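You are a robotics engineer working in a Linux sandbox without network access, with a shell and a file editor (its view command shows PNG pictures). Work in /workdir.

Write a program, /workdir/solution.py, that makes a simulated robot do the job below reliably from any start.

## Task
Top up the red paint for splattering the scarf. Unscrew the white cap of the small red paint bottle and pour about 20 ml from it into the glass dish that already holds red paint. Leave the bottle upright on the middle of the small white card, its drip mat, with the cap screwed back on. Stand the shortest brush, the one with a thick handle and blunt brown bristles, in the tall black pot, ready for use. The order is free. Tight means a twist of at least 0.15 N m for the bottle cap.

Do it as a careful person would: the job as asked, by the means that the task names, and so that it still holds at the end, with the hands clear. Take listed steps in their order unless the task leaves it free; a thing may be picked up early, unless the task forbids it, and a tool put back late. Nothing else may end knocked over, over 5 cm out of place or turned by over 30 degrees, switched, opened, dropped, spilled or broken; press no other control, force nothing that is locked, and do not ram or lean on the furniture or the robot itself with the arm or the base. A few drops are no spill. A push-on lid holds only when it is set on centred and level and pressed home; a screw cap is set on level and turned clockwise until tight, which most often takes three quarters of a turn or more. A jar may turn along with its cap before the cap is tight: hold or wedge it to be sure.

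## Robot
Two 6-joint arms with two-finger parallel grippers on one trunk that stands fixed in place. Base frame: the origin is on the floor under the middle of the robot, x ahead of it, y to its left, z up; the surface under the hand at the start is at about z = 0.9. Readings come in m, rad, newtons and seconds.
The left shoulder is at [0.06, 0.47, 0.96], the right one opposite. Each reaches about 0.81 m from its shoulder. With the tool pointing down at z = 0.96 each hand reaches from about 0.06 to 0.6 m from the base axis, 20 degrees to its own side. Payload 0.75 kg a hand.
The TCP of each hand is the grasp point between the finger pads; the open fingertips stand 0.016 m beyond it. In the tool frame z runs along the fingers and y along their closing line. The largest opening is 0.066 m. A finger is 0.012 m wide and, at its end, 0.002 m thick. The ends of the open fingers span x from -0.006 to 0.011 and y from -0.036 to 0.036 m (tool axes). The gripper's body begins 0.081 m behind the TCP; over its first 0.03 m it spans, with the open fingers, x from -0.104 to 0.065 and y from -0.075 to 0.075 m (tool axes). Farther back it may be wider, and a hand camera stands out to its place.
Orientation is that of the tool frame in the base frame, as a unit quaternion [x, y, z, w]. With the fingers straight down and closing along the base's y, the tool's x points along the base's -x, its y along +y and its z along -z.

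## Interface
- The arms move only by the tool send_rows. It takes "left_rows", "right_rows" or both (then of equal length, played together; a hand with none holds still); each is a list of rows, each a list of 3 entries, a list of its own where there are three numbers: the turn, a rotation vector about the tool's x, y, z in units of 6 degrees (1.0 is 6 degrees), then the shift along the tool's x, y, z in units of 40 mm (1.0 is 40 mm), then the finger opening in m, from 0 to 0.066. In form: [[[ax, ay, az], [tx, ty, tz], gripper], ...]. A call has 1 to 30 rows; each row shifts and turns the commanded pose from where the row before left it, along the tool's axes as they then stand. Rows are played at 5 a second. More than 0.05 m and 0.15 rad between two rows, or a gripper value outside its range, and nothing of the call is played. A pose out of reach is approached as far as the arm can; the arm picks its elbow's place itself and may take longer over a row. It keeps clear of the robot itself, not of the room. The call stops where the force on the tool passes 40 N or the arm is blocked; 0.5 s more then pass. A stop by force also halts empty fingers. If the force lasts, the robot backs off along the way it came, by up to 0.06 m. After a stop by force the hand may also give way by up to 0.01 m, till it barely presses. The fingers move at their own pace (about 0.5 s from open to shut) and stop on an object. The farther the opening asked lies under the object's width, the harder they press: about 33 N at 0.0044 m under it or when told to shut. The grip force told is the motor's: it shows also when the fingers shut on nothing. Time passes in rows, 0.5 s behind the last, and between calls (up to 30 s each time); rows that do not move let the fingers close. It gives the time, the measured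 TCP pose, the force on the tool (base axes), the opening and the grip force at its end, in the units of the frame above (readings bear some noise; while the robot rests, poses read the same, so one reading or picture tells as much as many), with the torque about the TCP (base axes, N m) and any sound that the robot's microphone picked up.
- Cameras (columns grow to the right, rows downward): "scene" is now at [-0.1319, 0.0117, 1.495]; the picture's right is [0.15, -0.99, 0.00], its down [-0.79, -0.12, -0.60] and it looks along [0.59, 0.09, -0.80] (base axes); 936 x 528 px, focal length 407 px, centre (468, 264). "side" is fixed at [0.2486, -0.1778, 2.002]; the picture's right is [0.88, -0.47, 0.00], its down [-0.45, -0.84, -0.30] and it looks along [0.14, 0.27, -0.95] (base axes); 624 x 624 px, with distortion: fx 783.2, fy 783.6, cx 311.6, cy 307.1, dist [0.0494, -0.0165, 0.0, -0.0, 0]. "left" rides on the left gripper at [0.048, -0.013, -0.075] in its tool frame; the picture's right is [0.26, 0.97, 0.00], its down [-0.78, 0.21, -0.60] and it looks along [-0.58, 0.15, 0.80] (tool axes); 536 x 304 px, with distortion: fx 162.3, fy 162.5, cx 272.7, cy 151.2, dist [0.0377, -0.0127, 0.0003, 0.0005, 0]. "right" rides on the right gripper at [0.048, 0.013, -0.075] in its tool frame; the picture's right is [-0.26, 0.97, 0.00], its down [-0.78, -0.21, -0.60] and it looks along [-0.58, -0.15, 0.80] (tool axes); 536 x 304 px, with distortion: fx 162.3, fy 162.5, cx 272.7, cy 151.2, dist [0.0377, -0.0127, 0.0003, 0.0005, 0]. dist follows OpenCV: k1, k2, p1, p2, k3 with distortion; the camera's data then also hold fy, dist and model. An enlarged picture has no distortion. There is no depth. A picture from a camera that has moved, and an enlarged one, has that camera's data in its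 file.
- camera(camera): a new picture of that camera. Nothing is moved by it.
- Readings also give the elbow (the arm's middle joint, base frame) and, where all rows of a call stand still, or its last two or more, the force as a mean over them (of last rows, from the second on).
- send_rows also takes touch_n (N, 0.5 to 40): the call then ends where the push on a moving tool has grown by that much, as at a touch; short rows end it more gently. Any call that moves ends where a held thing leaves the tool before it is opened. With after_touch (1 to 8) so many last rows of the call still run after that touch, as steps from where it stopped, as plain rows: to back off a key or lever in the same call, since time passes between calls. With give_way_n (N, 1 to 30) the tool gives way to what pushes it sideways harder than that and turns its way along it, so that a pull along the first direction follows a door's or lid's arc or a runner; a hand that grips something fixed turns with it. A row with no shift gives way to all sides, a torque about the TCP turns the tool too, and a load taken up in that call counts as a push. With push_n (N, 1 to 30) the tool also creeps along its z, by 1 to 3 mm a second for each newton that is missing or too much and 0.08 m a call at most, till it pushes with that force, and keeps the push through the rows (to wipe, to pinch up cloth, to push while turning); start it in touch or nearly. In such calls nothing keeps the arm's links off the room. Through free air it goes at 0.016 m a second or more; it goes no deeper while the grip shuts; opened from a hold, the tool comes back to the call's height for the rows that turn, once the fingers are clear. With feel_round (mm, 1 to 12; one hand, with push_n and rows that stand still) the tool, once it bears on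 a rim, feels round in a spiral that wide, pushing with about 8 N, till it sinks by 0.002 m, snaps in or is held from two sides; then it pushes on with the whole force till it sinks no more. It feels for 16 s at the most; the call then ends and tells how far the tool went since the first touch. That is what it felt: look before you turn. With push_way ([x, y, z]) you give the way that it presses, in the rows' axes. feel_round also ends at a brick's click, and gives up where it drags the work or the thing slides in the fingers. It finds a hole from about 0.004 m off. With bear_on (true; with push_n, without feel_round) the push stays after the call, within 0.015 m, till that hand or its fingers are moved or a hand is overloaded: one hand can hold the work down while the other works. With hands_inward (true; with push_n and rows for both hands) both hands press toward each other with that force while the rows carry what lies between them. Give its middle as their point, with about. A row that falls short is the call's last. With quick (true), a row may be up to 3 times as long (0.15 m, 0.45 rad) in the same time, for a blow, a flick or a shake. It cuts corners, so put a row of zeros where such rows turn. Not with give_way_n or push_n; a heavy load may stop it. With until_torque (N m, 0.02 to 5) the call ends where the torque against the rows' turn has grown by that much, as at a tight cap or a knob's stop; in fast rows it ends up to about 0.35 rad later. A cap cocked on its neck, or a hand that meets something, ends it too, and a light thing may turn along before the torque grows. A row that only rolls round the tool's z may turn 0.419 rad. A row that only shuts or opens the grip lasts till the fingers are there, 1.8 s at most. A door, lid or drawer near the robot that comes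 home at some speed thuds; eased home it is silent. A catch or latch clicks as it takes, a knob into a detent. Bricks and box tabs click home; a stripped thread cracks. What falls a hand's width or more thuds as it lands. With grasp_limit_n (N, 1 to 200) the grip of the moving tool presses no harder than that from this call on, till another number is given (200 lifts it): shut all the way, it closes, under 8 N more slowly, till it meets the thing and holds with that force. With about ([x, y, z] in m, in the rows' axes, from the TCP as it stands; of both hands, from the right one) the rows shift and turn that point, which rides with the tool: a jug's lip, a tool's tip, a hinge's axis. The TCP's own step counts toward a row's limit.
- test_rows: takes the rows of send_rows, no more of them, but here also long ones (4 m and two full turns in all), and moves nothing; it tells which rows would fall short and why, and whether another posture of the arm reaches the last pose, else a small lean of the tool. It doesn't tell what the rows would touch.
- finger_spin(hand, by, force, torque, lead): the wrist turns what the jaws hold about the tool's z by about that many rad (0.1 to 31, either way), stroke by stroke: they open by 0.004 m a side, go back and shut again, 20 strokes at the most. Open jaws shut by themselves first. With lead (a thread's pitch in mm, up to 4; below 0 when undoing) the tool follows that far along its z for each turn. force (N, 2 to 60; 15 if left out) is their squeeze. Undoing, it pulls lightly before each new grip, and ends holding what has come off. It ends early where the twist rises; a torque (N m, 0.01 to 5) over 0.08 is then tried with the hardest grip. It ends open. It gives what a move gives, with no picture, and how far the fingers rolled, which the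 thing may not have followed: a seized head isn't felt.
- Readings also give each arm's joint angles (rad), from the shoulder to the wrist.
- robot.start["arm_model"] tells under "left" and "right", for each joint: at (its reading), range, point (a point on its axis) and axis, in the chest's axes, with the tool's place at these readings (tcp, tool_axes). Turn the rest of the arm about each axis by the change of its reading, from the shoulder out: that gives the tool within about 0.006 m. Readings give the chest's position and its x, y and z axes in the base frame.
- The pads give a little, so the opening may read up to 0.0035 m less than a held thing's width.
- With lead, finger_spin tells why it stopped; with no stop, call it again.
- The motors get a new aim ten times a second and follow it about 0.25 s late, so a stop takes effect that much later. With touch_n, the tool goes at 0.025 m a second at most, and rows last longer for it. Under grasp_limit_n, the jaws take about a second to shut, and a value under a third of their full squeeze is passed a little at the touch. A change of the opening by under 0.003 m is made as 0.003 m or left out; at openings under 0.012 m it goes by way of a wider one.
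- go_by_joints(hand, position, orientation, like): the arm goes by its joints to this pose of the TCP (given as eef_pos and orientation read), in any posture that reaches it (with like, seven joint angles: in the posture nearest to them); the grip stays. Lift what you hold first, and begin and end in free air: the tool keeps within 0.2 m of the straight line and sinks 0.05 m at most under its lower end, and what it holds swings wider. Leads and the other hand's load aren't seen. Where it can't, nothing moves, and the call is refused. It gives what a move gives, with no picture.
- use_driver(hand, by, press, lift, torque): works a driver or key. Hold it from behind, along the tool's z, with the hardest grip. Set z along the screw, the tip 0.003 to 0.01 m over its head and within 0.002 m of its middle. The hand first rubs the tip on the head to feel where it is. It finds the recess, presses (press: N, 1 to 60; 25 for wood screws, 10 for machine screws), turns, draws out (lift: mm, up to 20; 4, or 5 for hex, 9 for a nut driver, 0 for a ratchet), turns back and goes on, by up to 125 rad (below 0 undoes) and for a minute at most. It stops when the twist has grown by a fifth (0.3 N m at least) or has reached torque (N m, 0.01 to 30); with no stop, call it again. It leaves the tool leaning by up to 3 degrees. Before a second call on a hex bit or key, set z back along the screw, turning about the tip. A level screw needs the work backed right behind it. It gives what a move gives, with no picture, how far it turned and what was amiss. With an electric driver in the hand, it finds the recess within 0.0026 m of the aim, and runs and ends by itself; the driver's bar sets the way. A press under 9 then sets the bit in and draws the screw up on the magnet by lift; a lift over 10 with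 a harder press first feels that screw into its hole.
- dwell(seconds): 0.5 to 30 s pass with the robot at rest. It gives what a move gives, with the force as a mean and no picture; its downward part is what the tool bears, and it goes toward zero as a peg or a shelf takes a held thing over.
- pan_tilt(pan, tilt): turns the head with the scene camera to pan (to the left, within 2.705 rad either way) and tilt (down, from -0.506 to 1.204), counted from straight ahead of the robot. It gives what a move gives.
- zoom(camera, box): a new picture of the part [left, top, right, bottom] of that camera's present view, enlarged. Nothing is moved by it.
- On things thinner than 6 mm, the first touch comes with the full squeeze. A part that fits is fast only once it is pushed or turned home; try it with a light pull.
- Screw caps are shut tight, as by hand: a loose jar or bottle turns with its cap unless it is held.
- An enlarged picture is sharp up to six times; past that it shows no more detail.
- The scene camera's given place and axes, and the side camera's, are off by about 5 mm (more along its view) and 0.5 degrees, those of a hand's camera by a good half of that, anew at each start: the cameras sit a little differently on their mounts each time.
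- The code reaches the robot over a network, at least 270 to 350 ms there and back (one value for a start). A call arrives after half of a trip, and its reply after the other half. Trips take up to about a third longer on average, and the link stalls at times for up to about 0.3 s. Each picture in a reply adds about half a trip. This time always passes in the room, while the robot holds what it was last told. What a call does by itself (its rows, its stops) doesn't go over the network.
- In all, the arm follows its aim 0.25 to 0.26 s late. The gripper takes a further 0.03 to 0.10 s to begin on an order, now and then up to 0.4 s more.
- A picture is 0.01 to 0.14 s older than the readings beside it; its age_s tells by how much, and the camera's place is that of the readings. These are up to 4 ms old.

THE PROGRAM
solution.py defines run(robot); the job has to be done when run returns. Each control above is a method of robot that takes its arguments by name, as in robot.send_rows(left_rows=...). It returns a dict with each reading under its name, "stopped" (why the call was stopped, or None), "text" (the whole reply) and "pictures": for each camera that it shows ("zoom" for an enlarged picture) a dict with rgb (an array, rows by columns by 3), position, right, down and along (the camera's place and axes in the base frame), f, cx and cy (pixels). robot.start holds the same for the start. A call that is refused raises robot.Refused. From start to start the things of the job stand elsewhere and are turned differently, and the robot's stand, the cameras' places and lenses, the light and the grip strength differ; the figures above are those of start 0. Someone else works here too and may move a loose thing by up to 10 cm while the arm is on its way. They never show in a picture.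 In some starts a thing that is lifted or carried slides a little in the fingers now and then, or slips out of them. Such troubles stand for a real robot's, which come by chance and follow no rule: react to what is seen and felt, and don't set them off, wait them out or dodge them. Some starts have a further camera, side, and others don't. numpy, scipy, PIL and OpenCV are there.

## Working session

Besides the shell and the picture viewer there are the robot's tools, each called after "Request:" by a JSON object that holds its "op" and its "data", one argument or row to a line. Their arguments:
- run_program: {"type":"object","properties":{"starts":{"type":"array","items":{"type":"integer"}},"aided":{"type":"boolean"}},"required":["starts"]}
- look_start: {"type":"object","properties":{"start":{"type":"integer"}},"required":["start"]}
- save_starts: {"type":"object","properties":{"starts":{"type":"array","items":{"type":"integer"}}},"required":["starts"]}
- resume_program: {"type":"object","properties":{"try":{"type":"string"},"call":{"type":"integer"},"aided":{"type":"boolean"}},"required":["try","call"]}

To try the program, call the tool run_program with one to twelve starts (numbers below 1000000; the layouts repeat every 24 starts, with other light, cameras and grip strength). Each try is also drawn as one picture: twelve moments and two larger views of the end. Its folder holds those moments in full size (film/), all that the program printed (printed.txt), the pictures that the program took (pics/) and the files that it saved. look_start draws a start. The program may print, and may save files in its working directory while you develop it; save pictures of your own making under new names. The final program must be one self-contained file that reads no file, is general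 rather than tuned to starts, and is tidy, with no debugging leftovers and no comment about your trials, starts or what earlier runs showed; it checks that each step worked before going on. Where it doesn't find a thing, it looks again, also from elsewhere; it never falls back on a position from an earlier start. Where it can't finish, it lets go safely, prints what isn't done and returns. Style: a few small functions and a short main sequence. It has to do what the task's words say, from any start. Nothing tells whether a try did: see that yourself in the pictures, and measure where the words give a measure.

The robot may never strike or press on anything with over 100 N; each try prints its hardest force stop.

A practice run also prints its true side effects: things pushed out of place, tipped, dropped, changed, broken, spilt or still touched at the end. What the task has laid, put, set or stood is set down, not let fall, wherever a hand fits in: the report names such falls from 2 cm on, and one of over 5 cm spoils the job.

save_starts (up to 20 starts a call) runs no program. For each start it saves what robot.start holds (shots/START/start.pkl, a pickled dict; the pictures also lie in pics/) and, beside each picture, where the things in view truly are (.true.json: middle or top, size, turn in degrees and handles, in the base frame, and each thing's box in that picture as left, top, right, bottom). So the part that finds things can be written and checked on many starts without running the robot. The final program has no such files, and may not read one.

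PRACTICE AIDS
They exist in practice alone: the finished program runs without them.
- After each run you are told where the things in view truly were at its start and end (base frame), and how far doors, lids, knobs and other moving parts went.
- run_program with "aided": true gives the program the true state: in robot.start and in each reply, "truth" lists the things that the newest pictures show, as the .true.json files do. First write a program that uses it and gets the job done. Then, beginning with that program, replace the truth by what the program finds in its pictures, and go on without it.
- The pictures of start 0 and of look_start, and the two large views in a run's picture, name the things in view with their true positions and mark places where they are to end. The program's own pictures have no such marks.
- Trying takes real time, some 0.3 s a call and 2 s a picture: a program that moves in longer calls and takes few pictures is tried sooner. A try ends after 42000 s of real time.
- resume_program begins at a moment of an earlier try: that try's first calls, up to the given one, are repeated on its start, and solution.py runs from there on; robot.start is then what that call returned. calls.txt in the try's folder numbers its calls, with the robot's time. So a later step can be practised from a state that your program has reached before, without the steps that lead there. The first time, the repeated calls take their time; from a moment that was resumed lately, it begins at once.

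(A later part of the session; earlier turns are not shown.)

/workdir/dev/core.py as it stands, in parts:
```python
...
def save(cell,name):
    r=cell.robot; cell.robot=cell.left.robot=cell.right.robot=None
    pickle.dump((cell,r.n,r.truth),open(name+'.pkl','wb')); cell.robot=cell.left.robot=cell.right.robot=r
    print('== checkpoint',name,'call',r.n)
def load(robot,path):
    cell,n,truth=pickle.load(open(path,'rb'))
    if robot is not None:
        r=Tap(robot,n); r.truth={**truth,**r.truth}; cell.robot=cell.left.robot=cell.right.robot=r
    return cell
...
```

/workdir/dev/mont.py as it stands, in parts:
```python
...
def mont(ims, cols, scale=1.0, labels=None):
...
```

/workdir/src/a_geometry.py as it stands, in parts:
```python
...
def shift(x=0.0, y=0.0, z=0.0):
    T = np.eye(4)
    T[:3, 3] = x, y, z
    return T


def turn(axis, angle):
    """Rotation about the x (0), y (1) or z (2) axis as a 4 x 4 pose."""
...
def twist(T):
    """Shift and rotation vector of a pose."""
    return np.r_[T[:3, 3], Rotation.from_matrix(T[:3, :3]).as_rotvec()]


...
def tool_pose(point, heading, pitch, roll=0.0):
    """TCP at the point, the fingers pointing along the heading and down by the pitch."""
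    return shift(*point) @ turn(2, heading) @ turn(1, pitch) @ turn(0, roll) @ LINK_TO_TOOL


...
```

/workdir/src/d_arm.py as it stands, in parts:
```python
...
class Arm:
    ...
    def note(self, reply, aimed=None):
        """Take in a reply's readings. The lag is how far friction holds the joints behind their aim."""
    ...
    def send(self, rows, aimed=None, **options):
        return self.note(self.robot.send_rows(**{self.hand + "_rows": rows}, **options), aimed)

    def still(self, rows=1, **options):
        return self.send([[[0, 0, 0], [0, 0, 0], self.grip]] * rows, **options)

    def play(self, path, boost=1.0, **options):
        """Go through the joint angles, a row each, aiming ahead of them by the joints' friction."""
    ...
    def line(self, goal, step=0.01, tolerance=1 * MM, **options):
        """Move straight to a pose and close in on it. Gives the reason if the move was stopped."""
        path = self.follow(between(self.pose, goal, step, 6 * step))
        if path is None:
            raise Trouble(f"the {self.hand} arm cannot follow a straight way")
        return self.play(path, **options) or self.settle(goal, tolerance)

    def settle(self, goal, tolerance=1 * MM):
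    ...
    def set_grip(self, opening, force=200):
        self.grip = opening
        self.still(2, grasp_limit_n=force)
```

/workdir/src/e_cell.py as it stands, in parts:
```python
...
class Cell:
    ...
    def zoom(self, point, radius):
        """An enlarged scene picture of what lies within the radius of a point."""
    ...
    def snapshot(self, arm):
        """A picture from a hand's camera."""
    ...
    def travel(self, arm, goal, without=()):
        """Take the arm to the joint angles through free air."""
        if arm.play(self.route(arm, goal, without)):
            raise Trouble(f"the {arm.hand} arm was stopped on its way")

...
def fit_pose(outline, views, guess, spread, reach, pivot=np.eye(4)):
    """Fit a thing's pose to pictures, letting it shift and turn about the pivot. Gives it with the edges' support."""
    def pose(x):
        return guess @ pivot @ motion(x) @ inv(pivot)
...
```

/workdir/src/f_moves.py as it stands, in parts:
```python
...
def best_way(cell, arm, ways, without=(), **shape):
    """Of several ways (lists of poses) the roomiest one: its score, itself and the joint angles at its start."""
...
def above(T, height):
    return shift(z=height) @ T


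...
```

```bash
cd /workdir; head -12 runs/013_start1/printed.txt; cat > dev/pm.py <<'E'
import sys,glob,cv2; from mont import mont
d=sys.argv[1]; fs=sorted(glob.glob(f'/workdir/runs/{d}/pics/*.png'))
if len(sys.argv)>2:
    a,b=[int(x) for x in sys.argv[2].split(':')]; fs=[f for f in fs if a<=int(f.split('/')[-1].split('_')[0])<=b]
if len(sys.argv)>3 and sys.argv[3]!='all': fs=[f for f in fs if any(k in f for k in sys.argv[3].split(','))]
w=int(sys.argv[4]) if len(sys.argv)>4 else 536
ims=[cv2.imread(f) for f in fs]; ims=[cv2.resize(i,(w,int(w*i.shape[0]/i.shape[1])),interpolation=cv2.INTER_AREA) for i in ims]
cv2.imwrite('/workdir/dev/m.png',mont(ims,max(1,1650//w),1,[f.split('/')[-1][:-4] for f in fs])); print(len(fs))
E
python dev/pm.py 013_start1 1:999
```

```text
right [ 0.2845 -0.0801  0.9   ] [ 1.6075  0.81    1.3808  1.5656 -1.4154 -0.8676]
pre 82 pos [ 481.5 -120.  1053.6] open 0.056 0.1 F [-2.6, -0.6, -1.9]
   look bottle [-0.1  0.2 -0.   0.   0.   0. ] 0.78
at 87 pos [ 504.6 -100.7  988.1] open 0.056 0.1 F [2.8, 3.6, 6.0]
[ 0.4186  0.4317  0.7902  2.0666 -2.6843 -3.4252] 3
   truth [([0.501, -0.1, 0.948], -90.0, 1), ([0.502, -0.1, 0.988], -90.0, 1)]
shut 90 pos [ 504.6 -101.2  986.7] open 0.0294 15.4 F [9.1, 6.3, 10.3]
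time_s: 212.7
left_eef_pos: [0.2465, 0.5024, 1.1666]
left_orientation: [0.001, 1.0, -0.003, 0.012]
left_ft_force: [0.8, -0.1, -0.5]
left_mean force: [0.38, -0.01, 0.19]
14
```

View /workdir/dev/m.png

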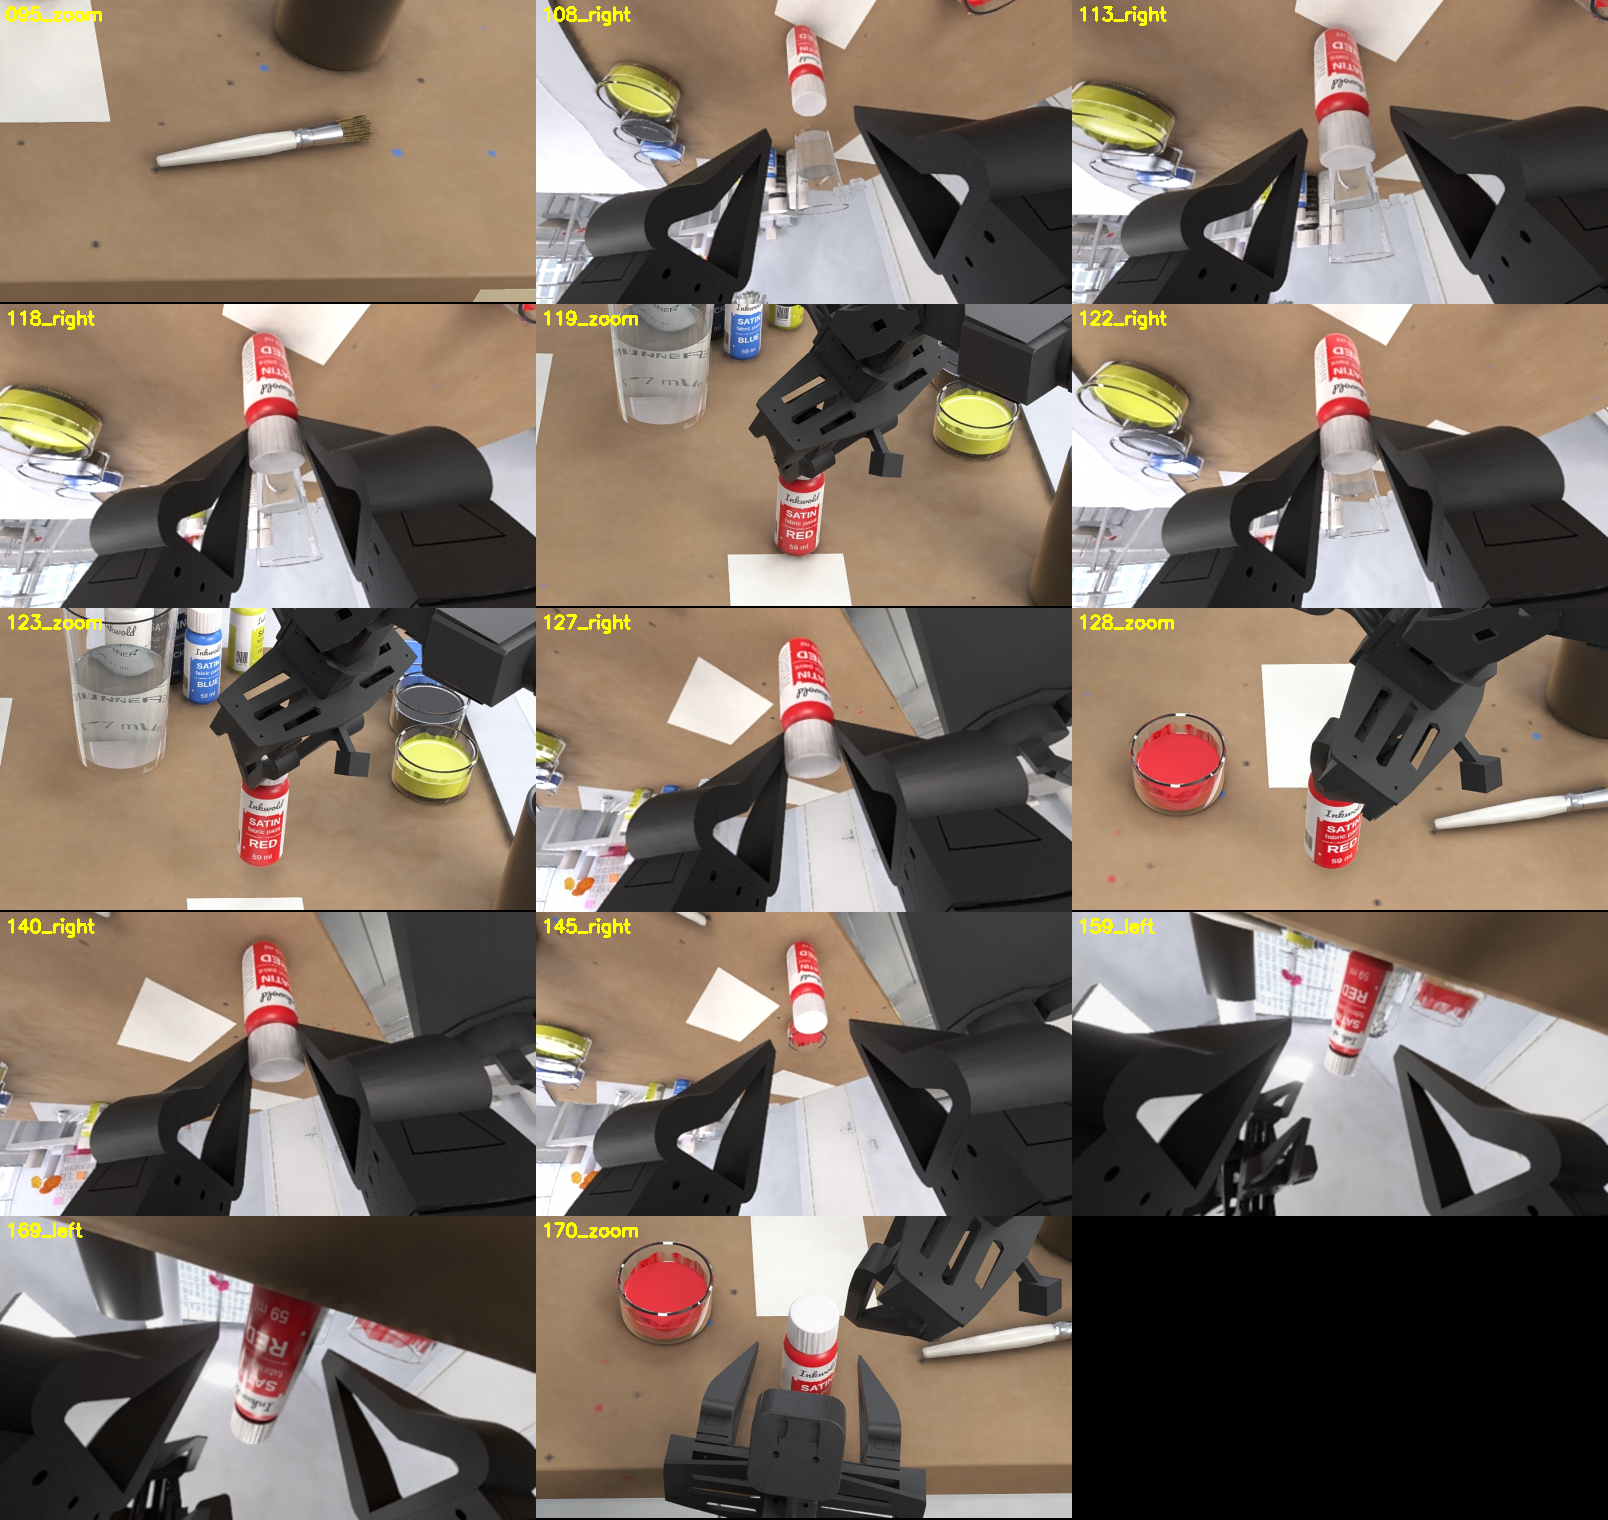

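```bash
cd /workdir; cat >> dev/core.py <<'E'
def rep(cell,arm,tag):
    r=cell.robot; print(tag,r.n,'pos',(arm.pose[:3,3]*1e3).round(1),'q5',arm.q[5],'open',arm.opening,r.last.get(arm.hand+'_grip_force'),'F',r.last.get(arm.hand+'_ft_force'),'M',r.last.get(arm.hand+'_moment'))
def tr(cell):
    t=cell.robot.truth; print('   truth',[(t[n]['centre'],t[n]['yaw'],t[n]['tilt']) for n in('paint bottle','bottle cap') if n in t])
def extra(r): return {k:v for k,v in r.items() if not k.startswith(('left_','right_','chest','head','truth','text','pictures','time'))}, [l for l in r['text'].split('\n') if not l.startswith(('left_','right_','chest','head','time_s','truth'))]
E
cat > solution.py <<'E'
import sys; sys.path.insert(0,'/workdir/dev')
from core import *
def run(robot):
    cell=load(robot,'/workdir/runs/013_start1/hold.pkl'); L,R=cell.arms; robot=cell.robot
    L.set_grip(0,20); rep(cell,L,'hold'); L.still(3); rep(cell,L,'hold')
    P,h=fit_pose(OUTLINES['bottle'],[cell.zoom(L.pose[:3,3]+UP*.02,.07),cell.snapshot(R)],cell.places['bottle'],np.array([.005,.005,.002,.05,.05,1e-6]),20); print(twist(P)*1e3,h); tr(cell)
    top=lambda hd: P@tool_pose(UP*.091,hd,np.pi/2)
    s,way,q=best_way(cell,R,[[above(top(hd),.05),top(hd)] for hd in np.arange(0,360,30)*DEG],['bottle'],opening=.05); print(s,q)
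    cell.travel(R,q); R.settle(way[0]); 
    P2,h=fit_pose(OUTLINES['bottle'],[cell.snapshot(R)],P,np.array([.005,.005,.001,.01,.01,1e-6]),20); print(twist(P2)*1e3,h)
    R.line(P2@inv(P)@way[1]); rep(cell,R,'at'); cell.snapshot(R); cell.zoom(L.pose[:3,3]+UP*.02,.1)
    save(cell,'oncap')
    for i in range(5):
        r=robot.finger_spin(hand='right',by=-2,force=20,lead=-3); R.note(r); L.note(r); rep(cell,R,'spin'); rep(cell,L,'   L'); print(extra(r))
        cell.snapshot(R); tr(cell)
        if R.opening<.033: break
    cell.zoom(L.pose[:3,3]+UP*.02,.1)
    save(cell,'spun')
E
```

```text
(no output)
```

Request:
{"op": "resume_program", "data": {
  "try": "013_start1",
  "call": 140,
  "aided": true
}}

```text
start 1: the program ran to its end; ended at 370 s after 26 calls; force stops 0; side effects: red bottle is still touched; red bottle/cap is still touched; picture: runs/014_start1/film.png
truly, at the start (base frame, m): paint bottle middle [0.501, -0.1, 0.948], turned -90.0 degrees; red paint dish middle [0.369, 0.02, 0.918], turned -17.0 degrees; blank gift card middle [0.425, -0.09, 0.9], turned 0.0 degrees; stencil brush middle [0.336, -0.234, 0.907], turned -80.0 degrees; brush pot middle [0.443, -0.308, 0.962], turned 169.0 degrees; bottle cap middle [0.502, -0.1, 0.988], turned -90.0 degrees; yellow paint dish middle [0.631, -0.262, 0.918], turned 70.0 degrees
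truly, at the end (base frame, m): paint bottle middle [0.282, -0.073, 0.95], turned -62.0 degrees; red paint dish middle [0.369, 0.02, 0.918], turned -17.0 degrees; blank gift card middle [0.425, -0.09, 0.9], turned 0.0 degrees; stencil brush middle [0.336, -0.234, 0.907], turned -80.0 degrees; brush pot middle [0.443, -0.308, 0.962], turned 169.0 degrees; bottle cap middle [0.283, -0.072, 0.991], turned -9.0 degrees; yellow paint dish middle [0.631, -0.262, 0.918], turned 70.0 degrees; water glass middle [0.674, 0.005, 0.98], turned -90.0 degrees
hold 141 pos [288.  -73.6 941.3] q5 -0.864 open 0.0296 18.3 F [1.2, -0.2, 0.7] M [0.01, 0.02, -0.28]
hold 142 pos [287.9 -73.4 941.3] q5 -0.864 open 0.0296 18.4 F [1.5, -1.0, 0.4] M [-0.02, 0.0, -0.25]
[289.6524 -72.7909 901.2522   8.6832 -12.5691  -0.    ] 0.8723404255319149
   truth [([0.286, -0.074, 0.948], -69.0, 0), ([0.286, -0.074, 0.988], -69.0, 0)]
0.027196695335608347 [ 1.0481  0.311   1.2019  0.0368  1.5859 -2.0427]
[289.0532 -73.4469 902.4591   0.2552  -0.6759  -0.0013] 0.9342105263157895
at 159 pos [289.  -73.6 992.7] q5 -2.047 open 0.05 0.0 F [-3.6, -6.8, -2.7] M [0.25, -0.18, -0.06]
== checkpoint oncap call 162
   [163] finger_spin stopped: the arm has no room for the strokes
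spin 163 pos [285.5 -73.5 993.5] q5 -3.056 open 0.0296 17.7 F [1.1, -0.2, 1.2] M [-0.02, 0.27, -0.02]
   L 163 pos [287.8 -73.5 943.7] q5 -0.86 open 0.0288 17.7 F [0.3, -1.1, -1.3] M [-0.03, -0.07, -0.04]
({'stopped': 'the arm has no room for the strokes', 'fingers rolled': -1.187, 'strokes': 5}, ['fingers rolled: -1.187', 'strokes: 5', 'stopped: the arm has no room for the strokes'])
   truth [([0.282, -0.073, 0.95], -62.0, 1), ([0.283, -0.072, 0.991], -9.0, 1)]
== checkpoint spun call 166
```

```bash
cd /workdir; cat runs/014_start1/printed.txt; python dev/pm.py 014_start1 1:999
```

```text
hold 141 pos [288.  -73.6 941.3] q5 -0.864 open 0.0296 18.3 F [1.2, -0.2, 0.7] M [0.01, 0.02, -0.28]
hold 142 pos [287.9 -73.4 941.3] q5 -0.864 open 0.0296 18.4 F [1.5, -1.0, 0.4] M [-0.02, 0.0, -0.25]
[289.6524 -72.7909 901.2522   8.6832 -12.5691  -0.    ] 0.8723404255319149
   truth [([0.286, -0.074, 0.948], -69.0, 0), ([0.286, -0.074, 0.988], -69.0, 0)]
0.027196695335608347 [ 1.0481  0.311   1.2019  0.0368  1.5859 -2.0427]
[289.0532 -73.4469 902.4591   0.2552  -0.6759  -0.0013] 0.9342105263157895
at 159 pos [289.  -73.6 992.7] q5 -2.047 open 0.05 0.0 F [-3.6, -6.8, -2.7] M [0.25, -0.18, -0.06]
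== checkpoint oncap call 162
   [163] finger_spin stopped: the arm has no room for the strokes
spin 163 pos [285.5 -73.5 993.5] q5 -3.056 open 0.0296 17.7 F [1.1, -0.2, 1.2] M [-0.02, 0.27, -0.02]
   L 163 pos [287.8 -73.5 943.7] q5 -0.86 open 0.0288 17.7 F [0.3, -1.1, -1.3] M [-0.03, -0.07, -0.04]
({'stopped': 'the arm has no room for the strokes', 'fingers rolled': -1.187, 'strokes': 5}, ['fingers rolled: -1.187', 'strokes: 5', 'stopped: the arm has no room for the strokes'])
   truth [([0.282, -0.073, 0.95], -62.0, 1), ([0.283, -0.072, 0.991], -9.0, 1)]
== checkpoint spun call 166
8
```

View /workdir/dev/m.png

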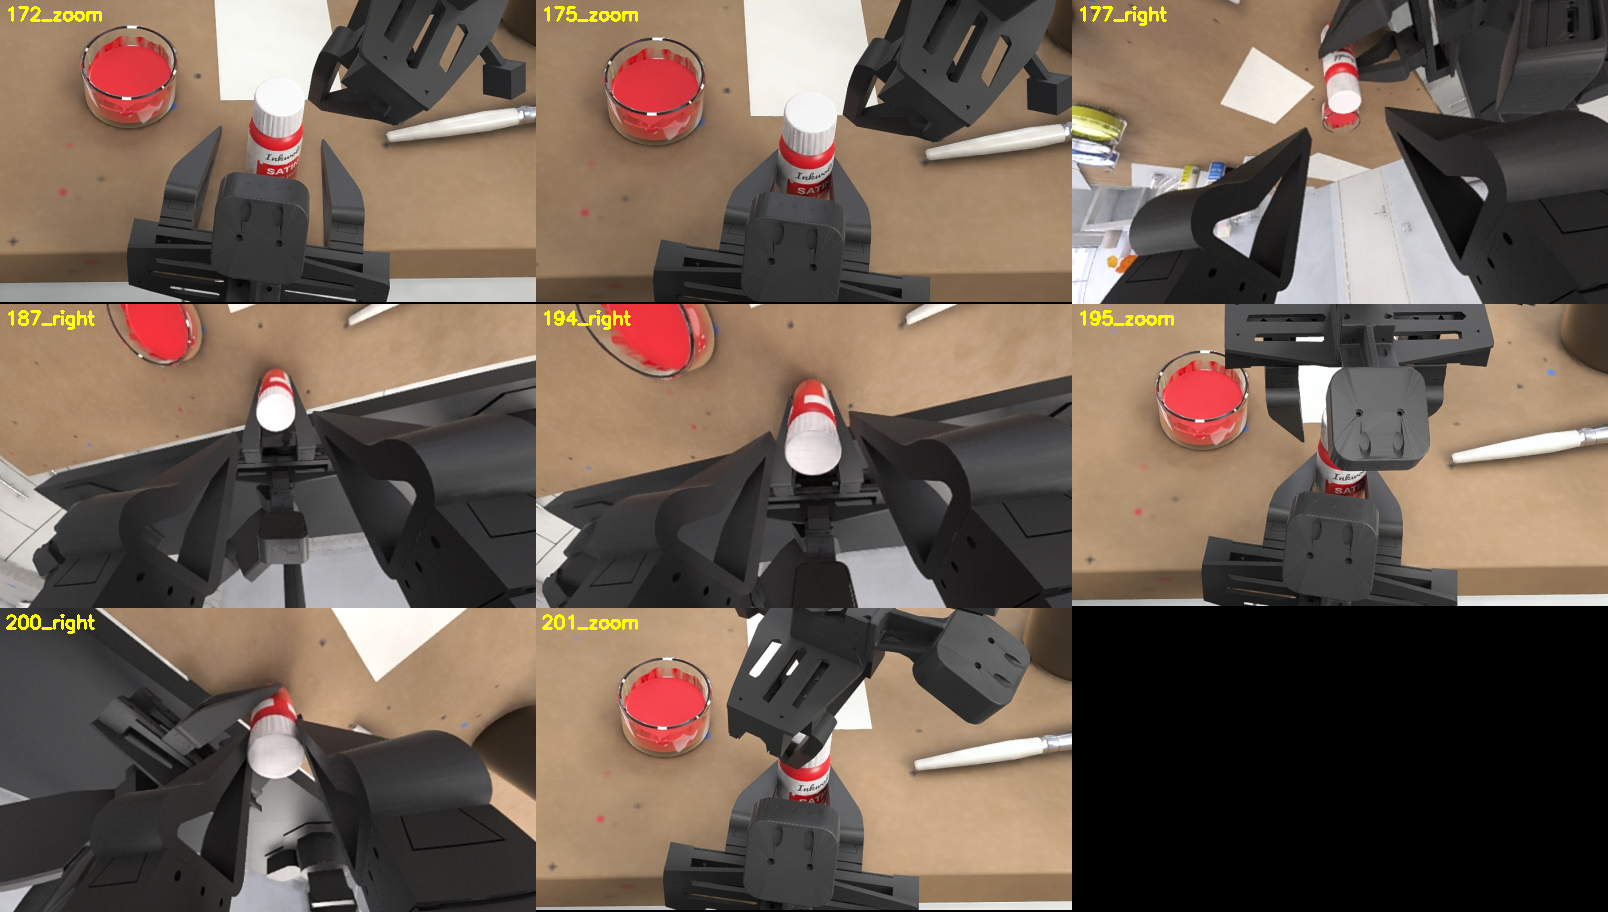

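```bash
cd /workdir; cat > solution.py <<'E'
import sys; sys.path.insert(0,'/workdir/dev')
from core import *
def run(robot):
    cell=load(robot,'/workdir/runs/014_start1/oncap.pkl'); L,R=cell.arms; robot=cell.robot
    G=R.pose@turn(2,3.0); R.line(above(R.pose,.03),tolerance=.003); R.line(above(G,.03)); R.line(G); rep(cell,R,'at')
    save(cell,'oncap')
    for i in range(8):
        t=robot.last['time_s']
        r=robot.finger_spin(hand='right',by=-2,force=20,lead=-3); R.note(r); L.note(r); rep(cell,R,'spin'); rep(cell,L,'   L'); print(extra(r)[0],r['time_s']-t)
        cell.snapshot(R); tr(cell)
        if R.opening<.033: break
    cell.zoom(L.pose[:3,3]+UP*.02,.1)
    save(cell,'spun')
E
```

```text
(no output)
```

Request:
{"op": "resume_program", "data": {
  "try": "014_start1",
  "call": 162,
  "aided": true
}}

```text
start 1: the program crashed; ended at 418 s after 17 calls; force stops 0; side effects: red bottle is still touched; picture: runs/015_start1/film.png
truly, at the start (base frame, m): paint bottle middle [0.501, -0.1, 0.948], turned -90.0 degrees; red paint dish middle [0.369, 0.02, 0.918], turned -17.0 degrees; blank gift card middle [0.425, -0.09, 0.9], turned 0.0 degrees; stencil brush middle [0.336, -0.234, 0.907], turned -80.0 degrees; brush pot middle [0.443, -0.308, 0.962], turned 169.0 degrees; bottle cap middle [0.502, -0.1, 0.988], turned -90.0 degrees; yellow paint dish middle [0.631, -0.262, 0.918], turned 70.0 degrees
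truly, at the end (base frame, m): paint bottle middle [0.266, -0.07, 0.947], turned 29.0 degrees; red paint dish middle [0.369, 0.02, 0.918], turned -17.0 degrees; blank gift card middle [0.425, -0.09, 0.9], turned 0.0 degrees; stencil brush middle [0.336, -0.234, 0.907], turned -80.0 degrees; brush pot middle [0.443, -0.308, 0.962], turned 169.0 degrees; bottle cap middle [0.267, -0.071, 0.988], turned 35.0 degrees; yellow paint dish middle [0.631, -0.262, 0.918], turned 70.0 degrees; water glass middle [0.674, 0.005, 0.98], turned -90.0 degrees
at 176 pos [288.1 -73.6 994.8] q5 0.955 open 0.05 0.0 F [-2.3, -3.0, -9.6] M [0.26, -0.13, -0.05]
== checkpoint oncap call 176
   [177] finger_spin stopped: the grip shut on nothing
spin 177 pos [277.3 -71.6 967.3] q5 -1.892 open 0.054 18.3 F [0.0, -0.1, 5.4] M [0.07, -0.08, -0.02]
   L 177 pos [288.6 -74.  943.1] q5 -0.869 open 0.0244 17.2 F [-0.4, -1.1, 0.0] M [-0.09, -0.02, 0.09]
{'stopped': 'the grip shut on nothing', 'fingers rolled': -1.85, 'strokes': 4} 67.79999999999995
   truth [([0.266, -0.07, 0.947], 29.0, 0), ([0.267, -0.071, 0.988], 35.0, 0)]
Traceback (most recent call last):
  File "solution.py", line 8, in run
    t=robot.last['time_s']
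      ~~~~~~~~~~^^^^^^^^^^
KeyError: 'time_s'
```

```bash
cd /workdir; cat runs/015_start1/printed.txt; python dev/pm.py 015_start1 1:999
```

```text
at 176 pos [288.1 -73.6 994.8] q5 0.955 open 0.05 0.0 F [-2.3, -3.0, -9.6] M [0.26, -0.13, -0.05]
== checkpoint oncap call 176
   [177] finger_spin stopped: the grip shut on nothing
spin 177 pos [277.3 -71.6 967.3] q5 -1.892 open 0.054 18.3 F [0.0, -0.1, 5.4] M [0.07, -0.08, -0.02]
   L 177 pos [288.6 -74.  943.1] q5 -0.869 open 0.0244 17.2 F [-0.4, -1.1, 0.0] M [-0.09, -0.02, 0.09]
{'stopped': 'the grip shut on nothing', 'fingers rolled': -1.85, 'strokes': 4} 67.79999999999995
   truth [([0.266, -0.07, 0.947], 29.0, 0), ([0.267, -0.071, 0.988], 35.0, 0)]
Traceback (most recent call last):
  File "solution.py", line 8, in run
    t=robot.last['time_s']
      ~~~~~~~~~~^^^^^^^^^^
KeyError: 'time_s'
2
```

View /workdir/dev/m.png

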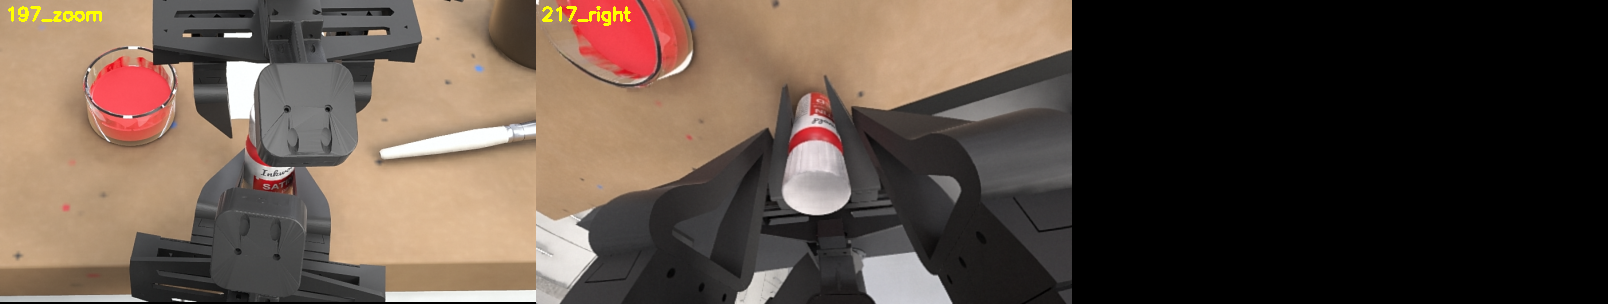

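```bash
cd /workdir; cat > solution.py <<'E'
import sys; sys.path.insert(0,'/workdir/dev')
from core import *
def run(robot):
    cell=load(robot,'/workdir/runs/014_start1/oncap.pkl'); L,R=cell.arms; robot=cell.robot
    L.set_grip(0,200); rep(cell,L,'hold');L.still(3); rep(cell,L,'hold')
    G=R.pose; R.line(above(R.pose,.03),tolerance=.003)
    R.play([R.q+[0,0,0,0,0,a] for a in np.arange(.14,4.8,.14)]); G=G@turn(2,R.q[5]+2.047)
    R.line(above(G,.03))
    P,h=fit_pose(OUTLINES['bottle'],[cell.snapshot(R)],cell.places['bottle'],np.array([.005,.005,.001,.01,.01,1e-6]),20); print(twist(P)*1e3,h); tr(cell)
    G[:3,3]=(P@shift(z=.091))[:3,3]
    R.line(G); rep(cell,R,'at'); cell.snapshot(R)
    save(cell,'oncap')
    R.set_grip(0,200); rep(cell,R,'shut')
    for i in range(13):
        r=R.send([[[0,0,-.1/(6*DEG)],[0,0,-.003*.1/6.283/.04],0]]*4); L.note(r); rep(cell,R,'spin'); rep(cell,L,'   L'); 
        robot.camera(camera='right'); tr(cell)
    cell.zoom(L.pose[:3,3]+UP*.02,.1)
    save(cell,'spun')
E
```

```text
(no output)
```

Request:
{"op": "resume_program", "data": {
  "try": "014_start1",
  "call": 162,
  "aided": true
}}

```text
start 1: the program ran to its end; ended at 380 s after 46 calls; force stops 0; side effects: red bottle is still touched; red bottle/cap is still touched; picture: runs/016_start1/film.png
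truly, at the start (base frame, m): paint bottle middle [0.501, -0.1, 0.948], turned -90.0 degrees; red paint dish middle [0.369, 0.02, 0.918], turned -17.0 degrees; blank gift card middle [0.425, -0.09, 0.9], turned 0.0 degrees; stencil brush middle [0.336, -0.234, 0.907], turned -80.0 degrees; brush pot middle [0.443, -0.308, 0.962], turned 169.0 degrees; bottle cap middle [0.502, -0.1, 0.988], turned -90.0 degrees; yellow paint dish middle [0.631, -0.262, 0.918], turned 70.0 degrees
truly, at the end (base frame, m): paint bottle middle [0.284, -0.073, 0.948], turned -69.0 degrees; red paint dish middle [0.369, 0.02, 0.918], turned -17.0 degrees; blank gift card middle [0.425, -0.09, 0.9], turned 0.0 degrees; stencil brush middle [0.336, -0.234, 0.907], turned -80.0 degrees; brush pot middle [0.443, -0.308, 0.962], turned 169.0 degrees; bottle cap middle [0.285, -0.073, 0.992], turned -131.0 degrees; yellow paint dish middle [0.631, -0.262, 0.918], turned 70.0 degrees; water glass middle [0.674, 0.005, 0.98], turned -90.0 degrees
 190 pos [288.  -73.3 943.3] q5 -0.864 open 0.0288 29.9 F [0.1, -1.2, -2.7] M [-0.02, -0.17, 0.28]
   truth [([0.285, -0.073, 0.949], -66.0, 1), ([0.286, -0.073, 0.991], 45.0, 1)]
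spin 192 pos [288.3 -73.1 994.2] q5 0.328 open 0.0288 32.2 F [-0.9, -1.1, -0.2] M [0.32, 0.05, -0.09]
   L 192 pos [288.2 -73.  942.9] q5 -0.862 open 0.0288 29.3 F [-0.7, -2.9, -2.1] M [-0.07, -0.21, 0.47]
   truth [([0.285, -0.073, 0.949], -66.0, 1), ([0.285, -0.072, 0.991], 68.0, 1)]
spin 194 pos [288.2 -73.6 994.6] q5 -0.073 open 0.0288 32.0 F [-6.3, -9.5, -0.2] M [0.33, -0.17, -0.06]
   L 194 pos [288.1 -73.3 943.3] q5 -0.862 open 0.0288 29.8 F [0.0, -2.3, -1.7] M [-0.03, -0.13, 0.45]
   truth [([0.285, -0.073, 0.949], -66.0, 1), ([0.285, -0.073, 0.991], 91.0, 1)]
spin 196 pos [288.6 -73.3 994.3] q5 -0.476 open 0.0288 32.7 F [-0.9, -1.3, 0.2] M [0.22, 0.01, -0.06]
   L 196 pos [288.6 -72.8 942.7] q5 -0.866 open 0.0288 29.3 F [0.8, -5.0, -2.1] M [-0.03, -0.15, 0.29]
   truth [([0.286, -0.073, 0.949], -66.0, 1), ([0.285, -0.072, 0.991], 114.0, 1)]
spin 198 pos [288.1 -73.6 994.4] q5 -0.869 open 0.0288 32.4 F [-3.4, -7.1, 0.3] M [0.24, 0.02, -0.1]
   L 198 pos [288.2 -73.1 942.7] q5 -0.867 open 0.0288 29.9 F [0.4, -4.0, -2.6] M [0.04, -0.17, 0.32]
   truth [([0.285, -0.073, 0.949], -66.0, 1), ([0.284, -0.073, 0.991], 137.0, 1)]
spin 200 pos [288.1 -73.6 994.4] q5 -1.271 open 0.0288 32.0 F [-2.2, -5.7, 0.5] M [0.19, 0.02, -0.06]
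   L 200 pos [288.2 -73.  942.5] q5 -0.871 open 0.0288 29.5 F [-0.1, -2.8, -2.5] M [0.13, -0.06, 0.27]
   truth [([0.285, -0.073, 0.949], -66.0, 1), ([0.284, -0.073, 0.991], 160.0, 1)]
spin 202 pos [288.3 -73.6 994.5] q5 -1.674 open 0.0288 31.6 F [1.8, 3.8, 2.7] M [-0.47, 0.05, -0.08]
   L 202 pos [288.3 -73.1 942.2] q5 -0.873 open 0.0288 29.6 F [0.1, -1.5, -1.7] M [0.19, -0.02, 0.14]
   truth [([0.285, -0.073, 0.948], -66.0, 1), ([0.284, -0.073, 0.991], -177.0, 1)]
spin 204 pos [288.6 -73.4 994.2] q5 -2.08 open 0.0288 31.4 F [-3.4, -3.9, -0.8] M [0.24, -0.2, -0.02]
   L 204 pos [288.6 -72.3 941.8] q5 -0.871 open 0.0288 29.2 F [0.7, -2.4, -1.9] M [0.13, -0.05, 0.35]
   truth [([0.286, -0.072, 0.948], -66.0, 1), ([0.285, -0.073, 0.991], -154.0, 1)]
spin 206 pos [288.4 -73.1 994.8] q5 -2.475 open 0.0288 32.2 F [2.7, 3.5, 2.4] M [0.09, 0.07, -0.08]
   L 206 pos [288.1 -73.  942.5] q5 -0.866 open 0.0284 28.4 F [0.8, -0.4, -1.6] M [0.05, -0.02, 0.08]
   truth [([0.284, -0.073, 0.948], -69.0, 1), ([0.285, -0.073, 0.992], -131.0, 1)]
== checkpoint spun call 208
```

```bash
cd /workdir; cat runs/016_start1/printed.txt; python dev/pm.py 016_start1 1:999 all 410
```

```text
hold 163 pos [287.4 -74.3 943.3] q5 -0.864 open 0.0292 30.4 F [0.6, -12.9, -2.9] M [-0.03, -0.17, 0.36]
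hold 164 pos [287.4 -74.  942.7] q5 -0.864 open 0.0292 30.6 F [0.7, -11.9, -2.7] M [-0.06, -0.12, 0.36]
[288.1359 -74.5615 901.8424   2.289    5.157    0.    ] 0.8860759493670886
   truth [([0.285, -0.074, 0.95], -69.0, 0), ([0.285, -0.074, 0.99], -69.0, 0)]
at 178 pos [288.6 -74.9 993.1] q5 2.712 open 0.05 0.0 F [-6.9, -13.8, -7.3] M [0.23, -0.26, 0.01]
== checkpoint oncap call 180
shut 181 pos [288.7 -74.2 994.1] q5 2.712 open 0.0288 32.3 F [-2.8, -4.6, 0.6] M [-0.02, -0.15, 0.0]
spin 182 pos [288.7 -73.5 994.2] q5 2.33 open 0.0288 31.6 F [2.0, 4.0, 2.3] M [-0.31, 0.15, -0.14]
   L 182 pos [287.7 -73.7 944. ] q5 -0.864 open 0.0288 29.4 F [0.3, 0.5, -1.5] M [0.03, -0.18, 0.08]
   truth [([0.285, -0.073, 0.95], -66.0, 1), ([0.285, -0.073, 0.991], -47.0, 0)]
spin 184 pos [288.6 -73.4 994.2] q5 1.927 open 0.0288 31.8 F [-3.3, -6.6, 0.1] M [0.3, -0.03, -0.08]
   L 184 pos [287.8 -73.6 943.8] q5 -0.864 open 0.029 29.9 F [0.4, 0.1, -0.2] M [0.0, -0.1, 0.19]
   truth [([0.285, -0.073, 0.95], -66.0, 0), ([0.285, -0.073, 0.991], -24.0, 1)]
spin 186 pos [288.3 -73.5 994.4] q5 1.524 open 0.0288 31.8 F [-6.2, -8.7, -0.3] M [0.29, -0.06, -0.06]
   L 186 pos [287.7 -73.6 943.8] q5 -0.864 open 0.029 30.0 F [0.5, -1.0, -1.8] M [0.0, -0.12, 0.25]
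   truth [([0.285, -0.073, 0.95], -66.0, 0), ([0.285, -0.073, 0.991], -1.0, 1)]
spin 188 pos [288.9 -73.2 994.5] q5 1.126 open 0.0288 32.5 F [0.4, -1.7, 0.0] M [0.2, 0.08, -0.05]
   L 188 pos [288.3 -73.3 943.8] q5 -0.864 open 0.029 29.5 F [1.8, 1.4, -0.4] M [-0.03, -0.17, 0.0]
   truth [([0.286, -0.073, 0.95], -66.0, 1), ([0.286, -0.073, 0.991], 22.0, 0)]
spin 190 pos [288.5 -73.2 994.3] q5 0.726 open 0.0288 31.8 F [-1.0, -1.5, 0.3] M [0.26, -0.04, -0.05]
   L 190 pos [288.  -73.3 943.3] q5 -0.864 open 0.0288 29.9 F [0.1, -1.2, -2.7] M [-0.02, -0.17, 0.28]
   truth [([0.285, -0.073, 0.949], -66.0, 1), ([0.286, -0.073, 0.991], 45.0, 1)]
spin 192 pos [288.3 -73.1 994.2] q5 0.328 open 0.0288 32.2 F [-0.9, -1.1, -0.2] M [0.32, 0.05, -0.09]
   L 192 pos [288.2 -73.  942.9] q5 -0.862 open 0.0288 29.3 F [-0.7, -2.9, -2.1] M [-0.07, -0.21, 0.47]
   truth [([0.285, -0.073, 0.949], -66.0, 1), ([0.285, -0.072, 0.991], 68.0, 1)]
spin 194 pos [288.2 -73.6 994.6] q5 -0.073 open 0.0288 32.0 F [-6.3, -9.5, -0.2] M [0.33, -0.17, -0.06]
   L 194 pos [288.1 -73.3 943.3] q5 -0.862 open 0.0288 29.8 F [0.0, -2.3, -1.7] M [-0.03, -0.13, 0.45]
   truth [([0.285, -0.073, 0.949], -66.0, 1), ([0.285, -0.073, 0.991], 91.0, 1)]
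spin 196 pos [288.6 -73.3 994.3] q5 -0.476 open 0.0288 32.7 F [-0.9, -1.3, 0.2] M [0.22, 0.01, -0.06]
   L 196 pos [288.6 -72.8 942.7] q5 -0.866 open 0.0288 29.3 F [0.8, -5.0, -2.1] M [-0.03, -0.15, 0.29]
   truth [([0.286, -0.073, 0.949], -66.0, 1), ([0.285, -0.072, 0.991], 114.0, 1)]
spin 198 pos [288.1 -73.6 994.4] q5 -0.869 open 0.0288 32.4 F [-3.4, -7.1, 0.3] M [0.24, 0.02, -0.1]
   L 198 pos [288.2 -73.1 942.7] q5 -0.867 open 0.0288 29.9 F [0.4, -4.0, -2.6] M [0.04, -0.17, 0.32]
   truth [([0.285, -0.073, 0.949], -66.0, 1), ([0.284, -0.073, 0.991], 137.0, 1)]
spin 200 pos [288.1 -73.6 994.4] q5 -1.271 open 0.0288 32.0 F [-2.2, -5.7, 0.5] M [0.19, 0.02, -0.06]
   L 200 pos [288.2 -73.  942.5] q5 -0.871 open 0.0288 29.5 F [-0.1, -2.8, -2.5] M [0.13, -0.06, 0.27]
   truth [([0.285, -0.073, 0.949], -66.0, 1), ([0.284, -0.073, 0.991], 160.0, 1)]
spin 202 pos [288.3 -73.6 994.5] q5 -1.674 open 0.0288 31.6 F [1.8, 3.8, 2.7] M [-0.47, 0.05, -0.08]
   L 202 pos [288.3 -73.1 942.2] q5 -0.873 open 0.0288 29.6 F [0.1, -1.5, -1.7] M [0.19, -0.02, 0.14]
   truth [([0.285, -0.073, 0.948], -66.0, 1), ([0.284, -0.073, 0.991], -177.0, 1)]
spin 204 pos [288.6 -73.4 994.2] q5 -2.08 open 0.0288 31.4 F [-3.4, -3.9, -0.8] M [0.24, -0.2, -0.02]
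   L 204 pos [288.6 -72.3 941.8] q5 -0.871 open 0.0288 29.2 F [0.7, -2.4, -1.9] M [0.13, -0.05, 0.35]
   truth [([0.286, -0.072, 0.948], -66.0, 1), ([0.285, -0.073, 0.991], -154.0, 1)]
spin 206 pos [288.4 -73.1 994.8] q5 -2.475 open 0.0288 32.2 F [2.7, 3.5, 2.4] M [0.09, 0.07, -0.08]
   L 206 pos [288.1 -73.  942.5] q5 -0.866 open 0.0284 28.4 F [0.8, -0.4, -1.6] M [0.05, -0.02, 0.08]
   truth [([0.284, -0.073, 0.948], -69.0, 1), ([0.285, -0.073, 0.992], -131.0, 1)]
== checkpoint spun call 208
17
```

View /workdir/dev/m.png

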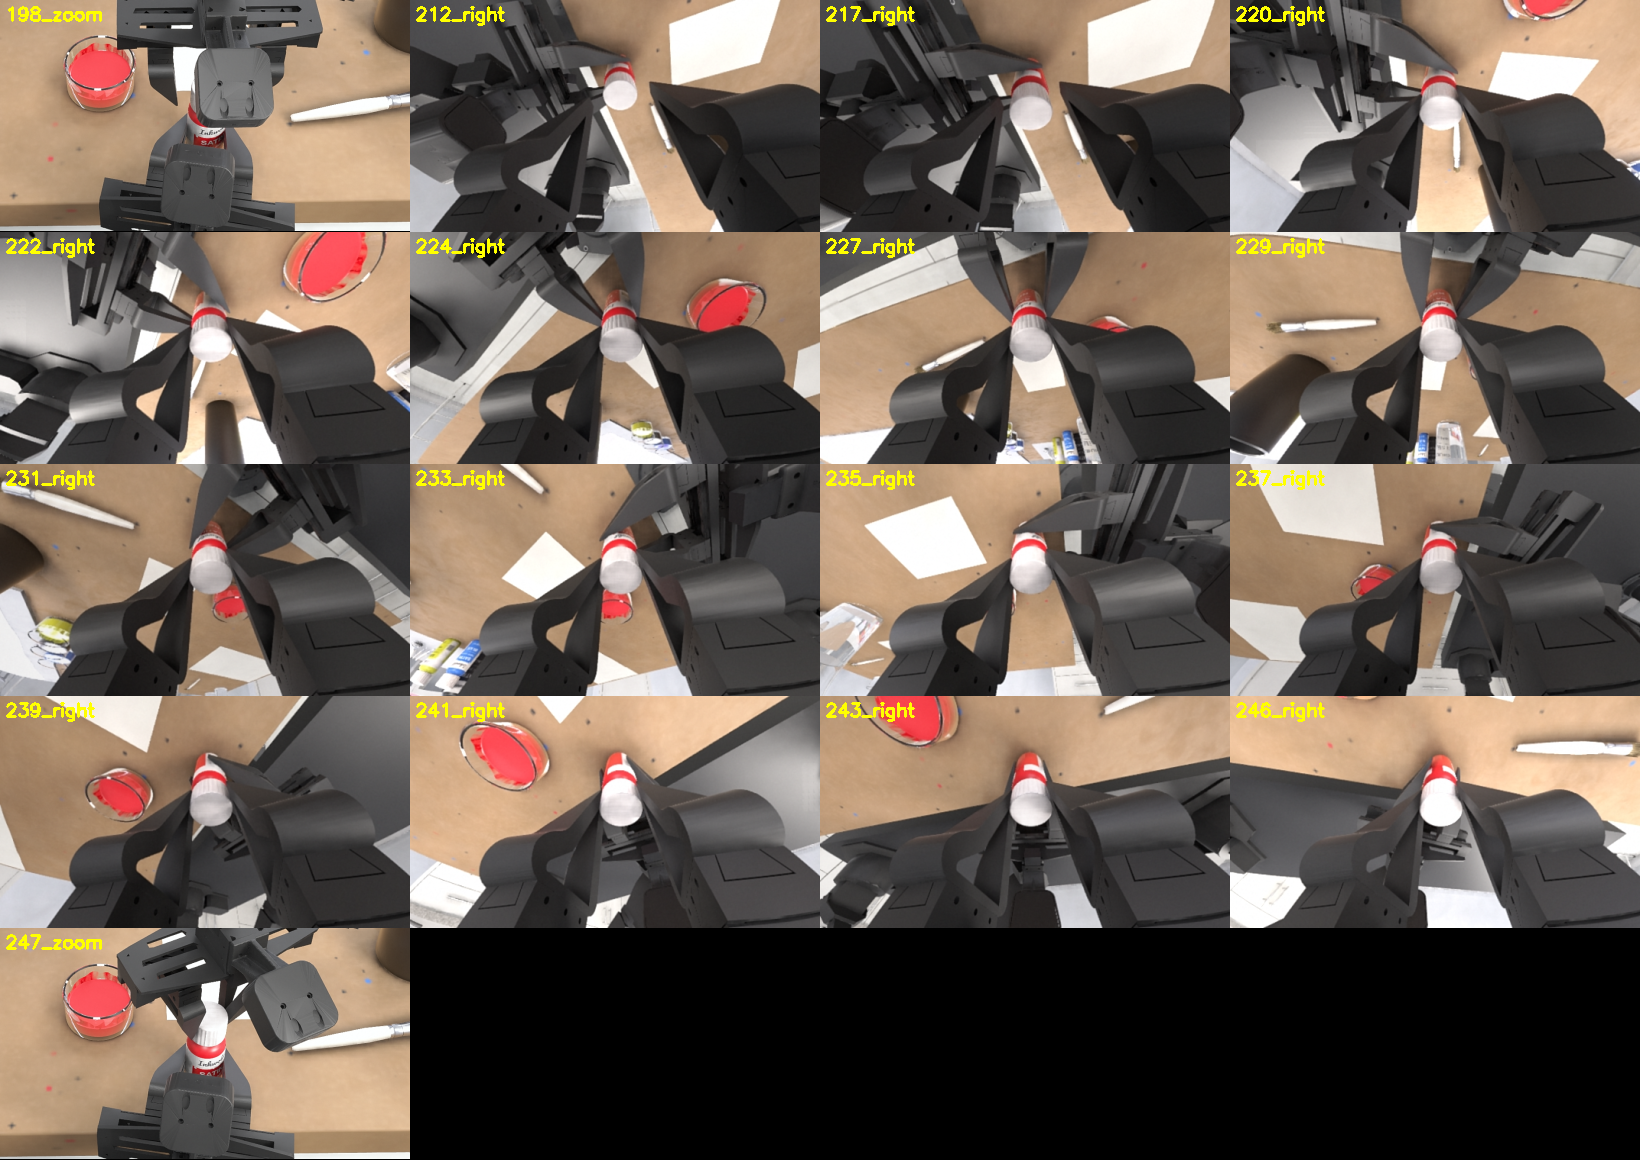

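```bash
cd /workdir; cat > solution.py <<'E'
import sys; sys.path.insert(0,'/workdir/dev')
from core import *
def run(robot):
    cell=load(robot,'/workdir/runs/016_start1/spun.pkl'); L,R=cell.arms; robot=cell.robot
    for i in range(4):
        R.line(above(R.pose,[.003,.005,.012,.02][i]),tolerance=.01); L.note(robot.last); rep(cell,R,'up'); rep(cell,L,'   L'); 
        cell.snapshot(R); tr(cell)
    cell.zoom(L.pose[:3,3]+UP*.05,.05); cell.snapshot(L)
    R.line(shift(0,-.12,-.02)@R.pose,tolerance=.01)
    cell.zoom(L.pose[:3,3]+UP*.04,.05); cell.snapshot(L); cell.snapshot(R); tr(cell)
    r=robot.camera(camera='scene'); print([t for t in r['truth'] if 'bottle' in t['name'] or 'red' in t['name']])
    save(cell,'off')
E
```

```text
(no output)
```

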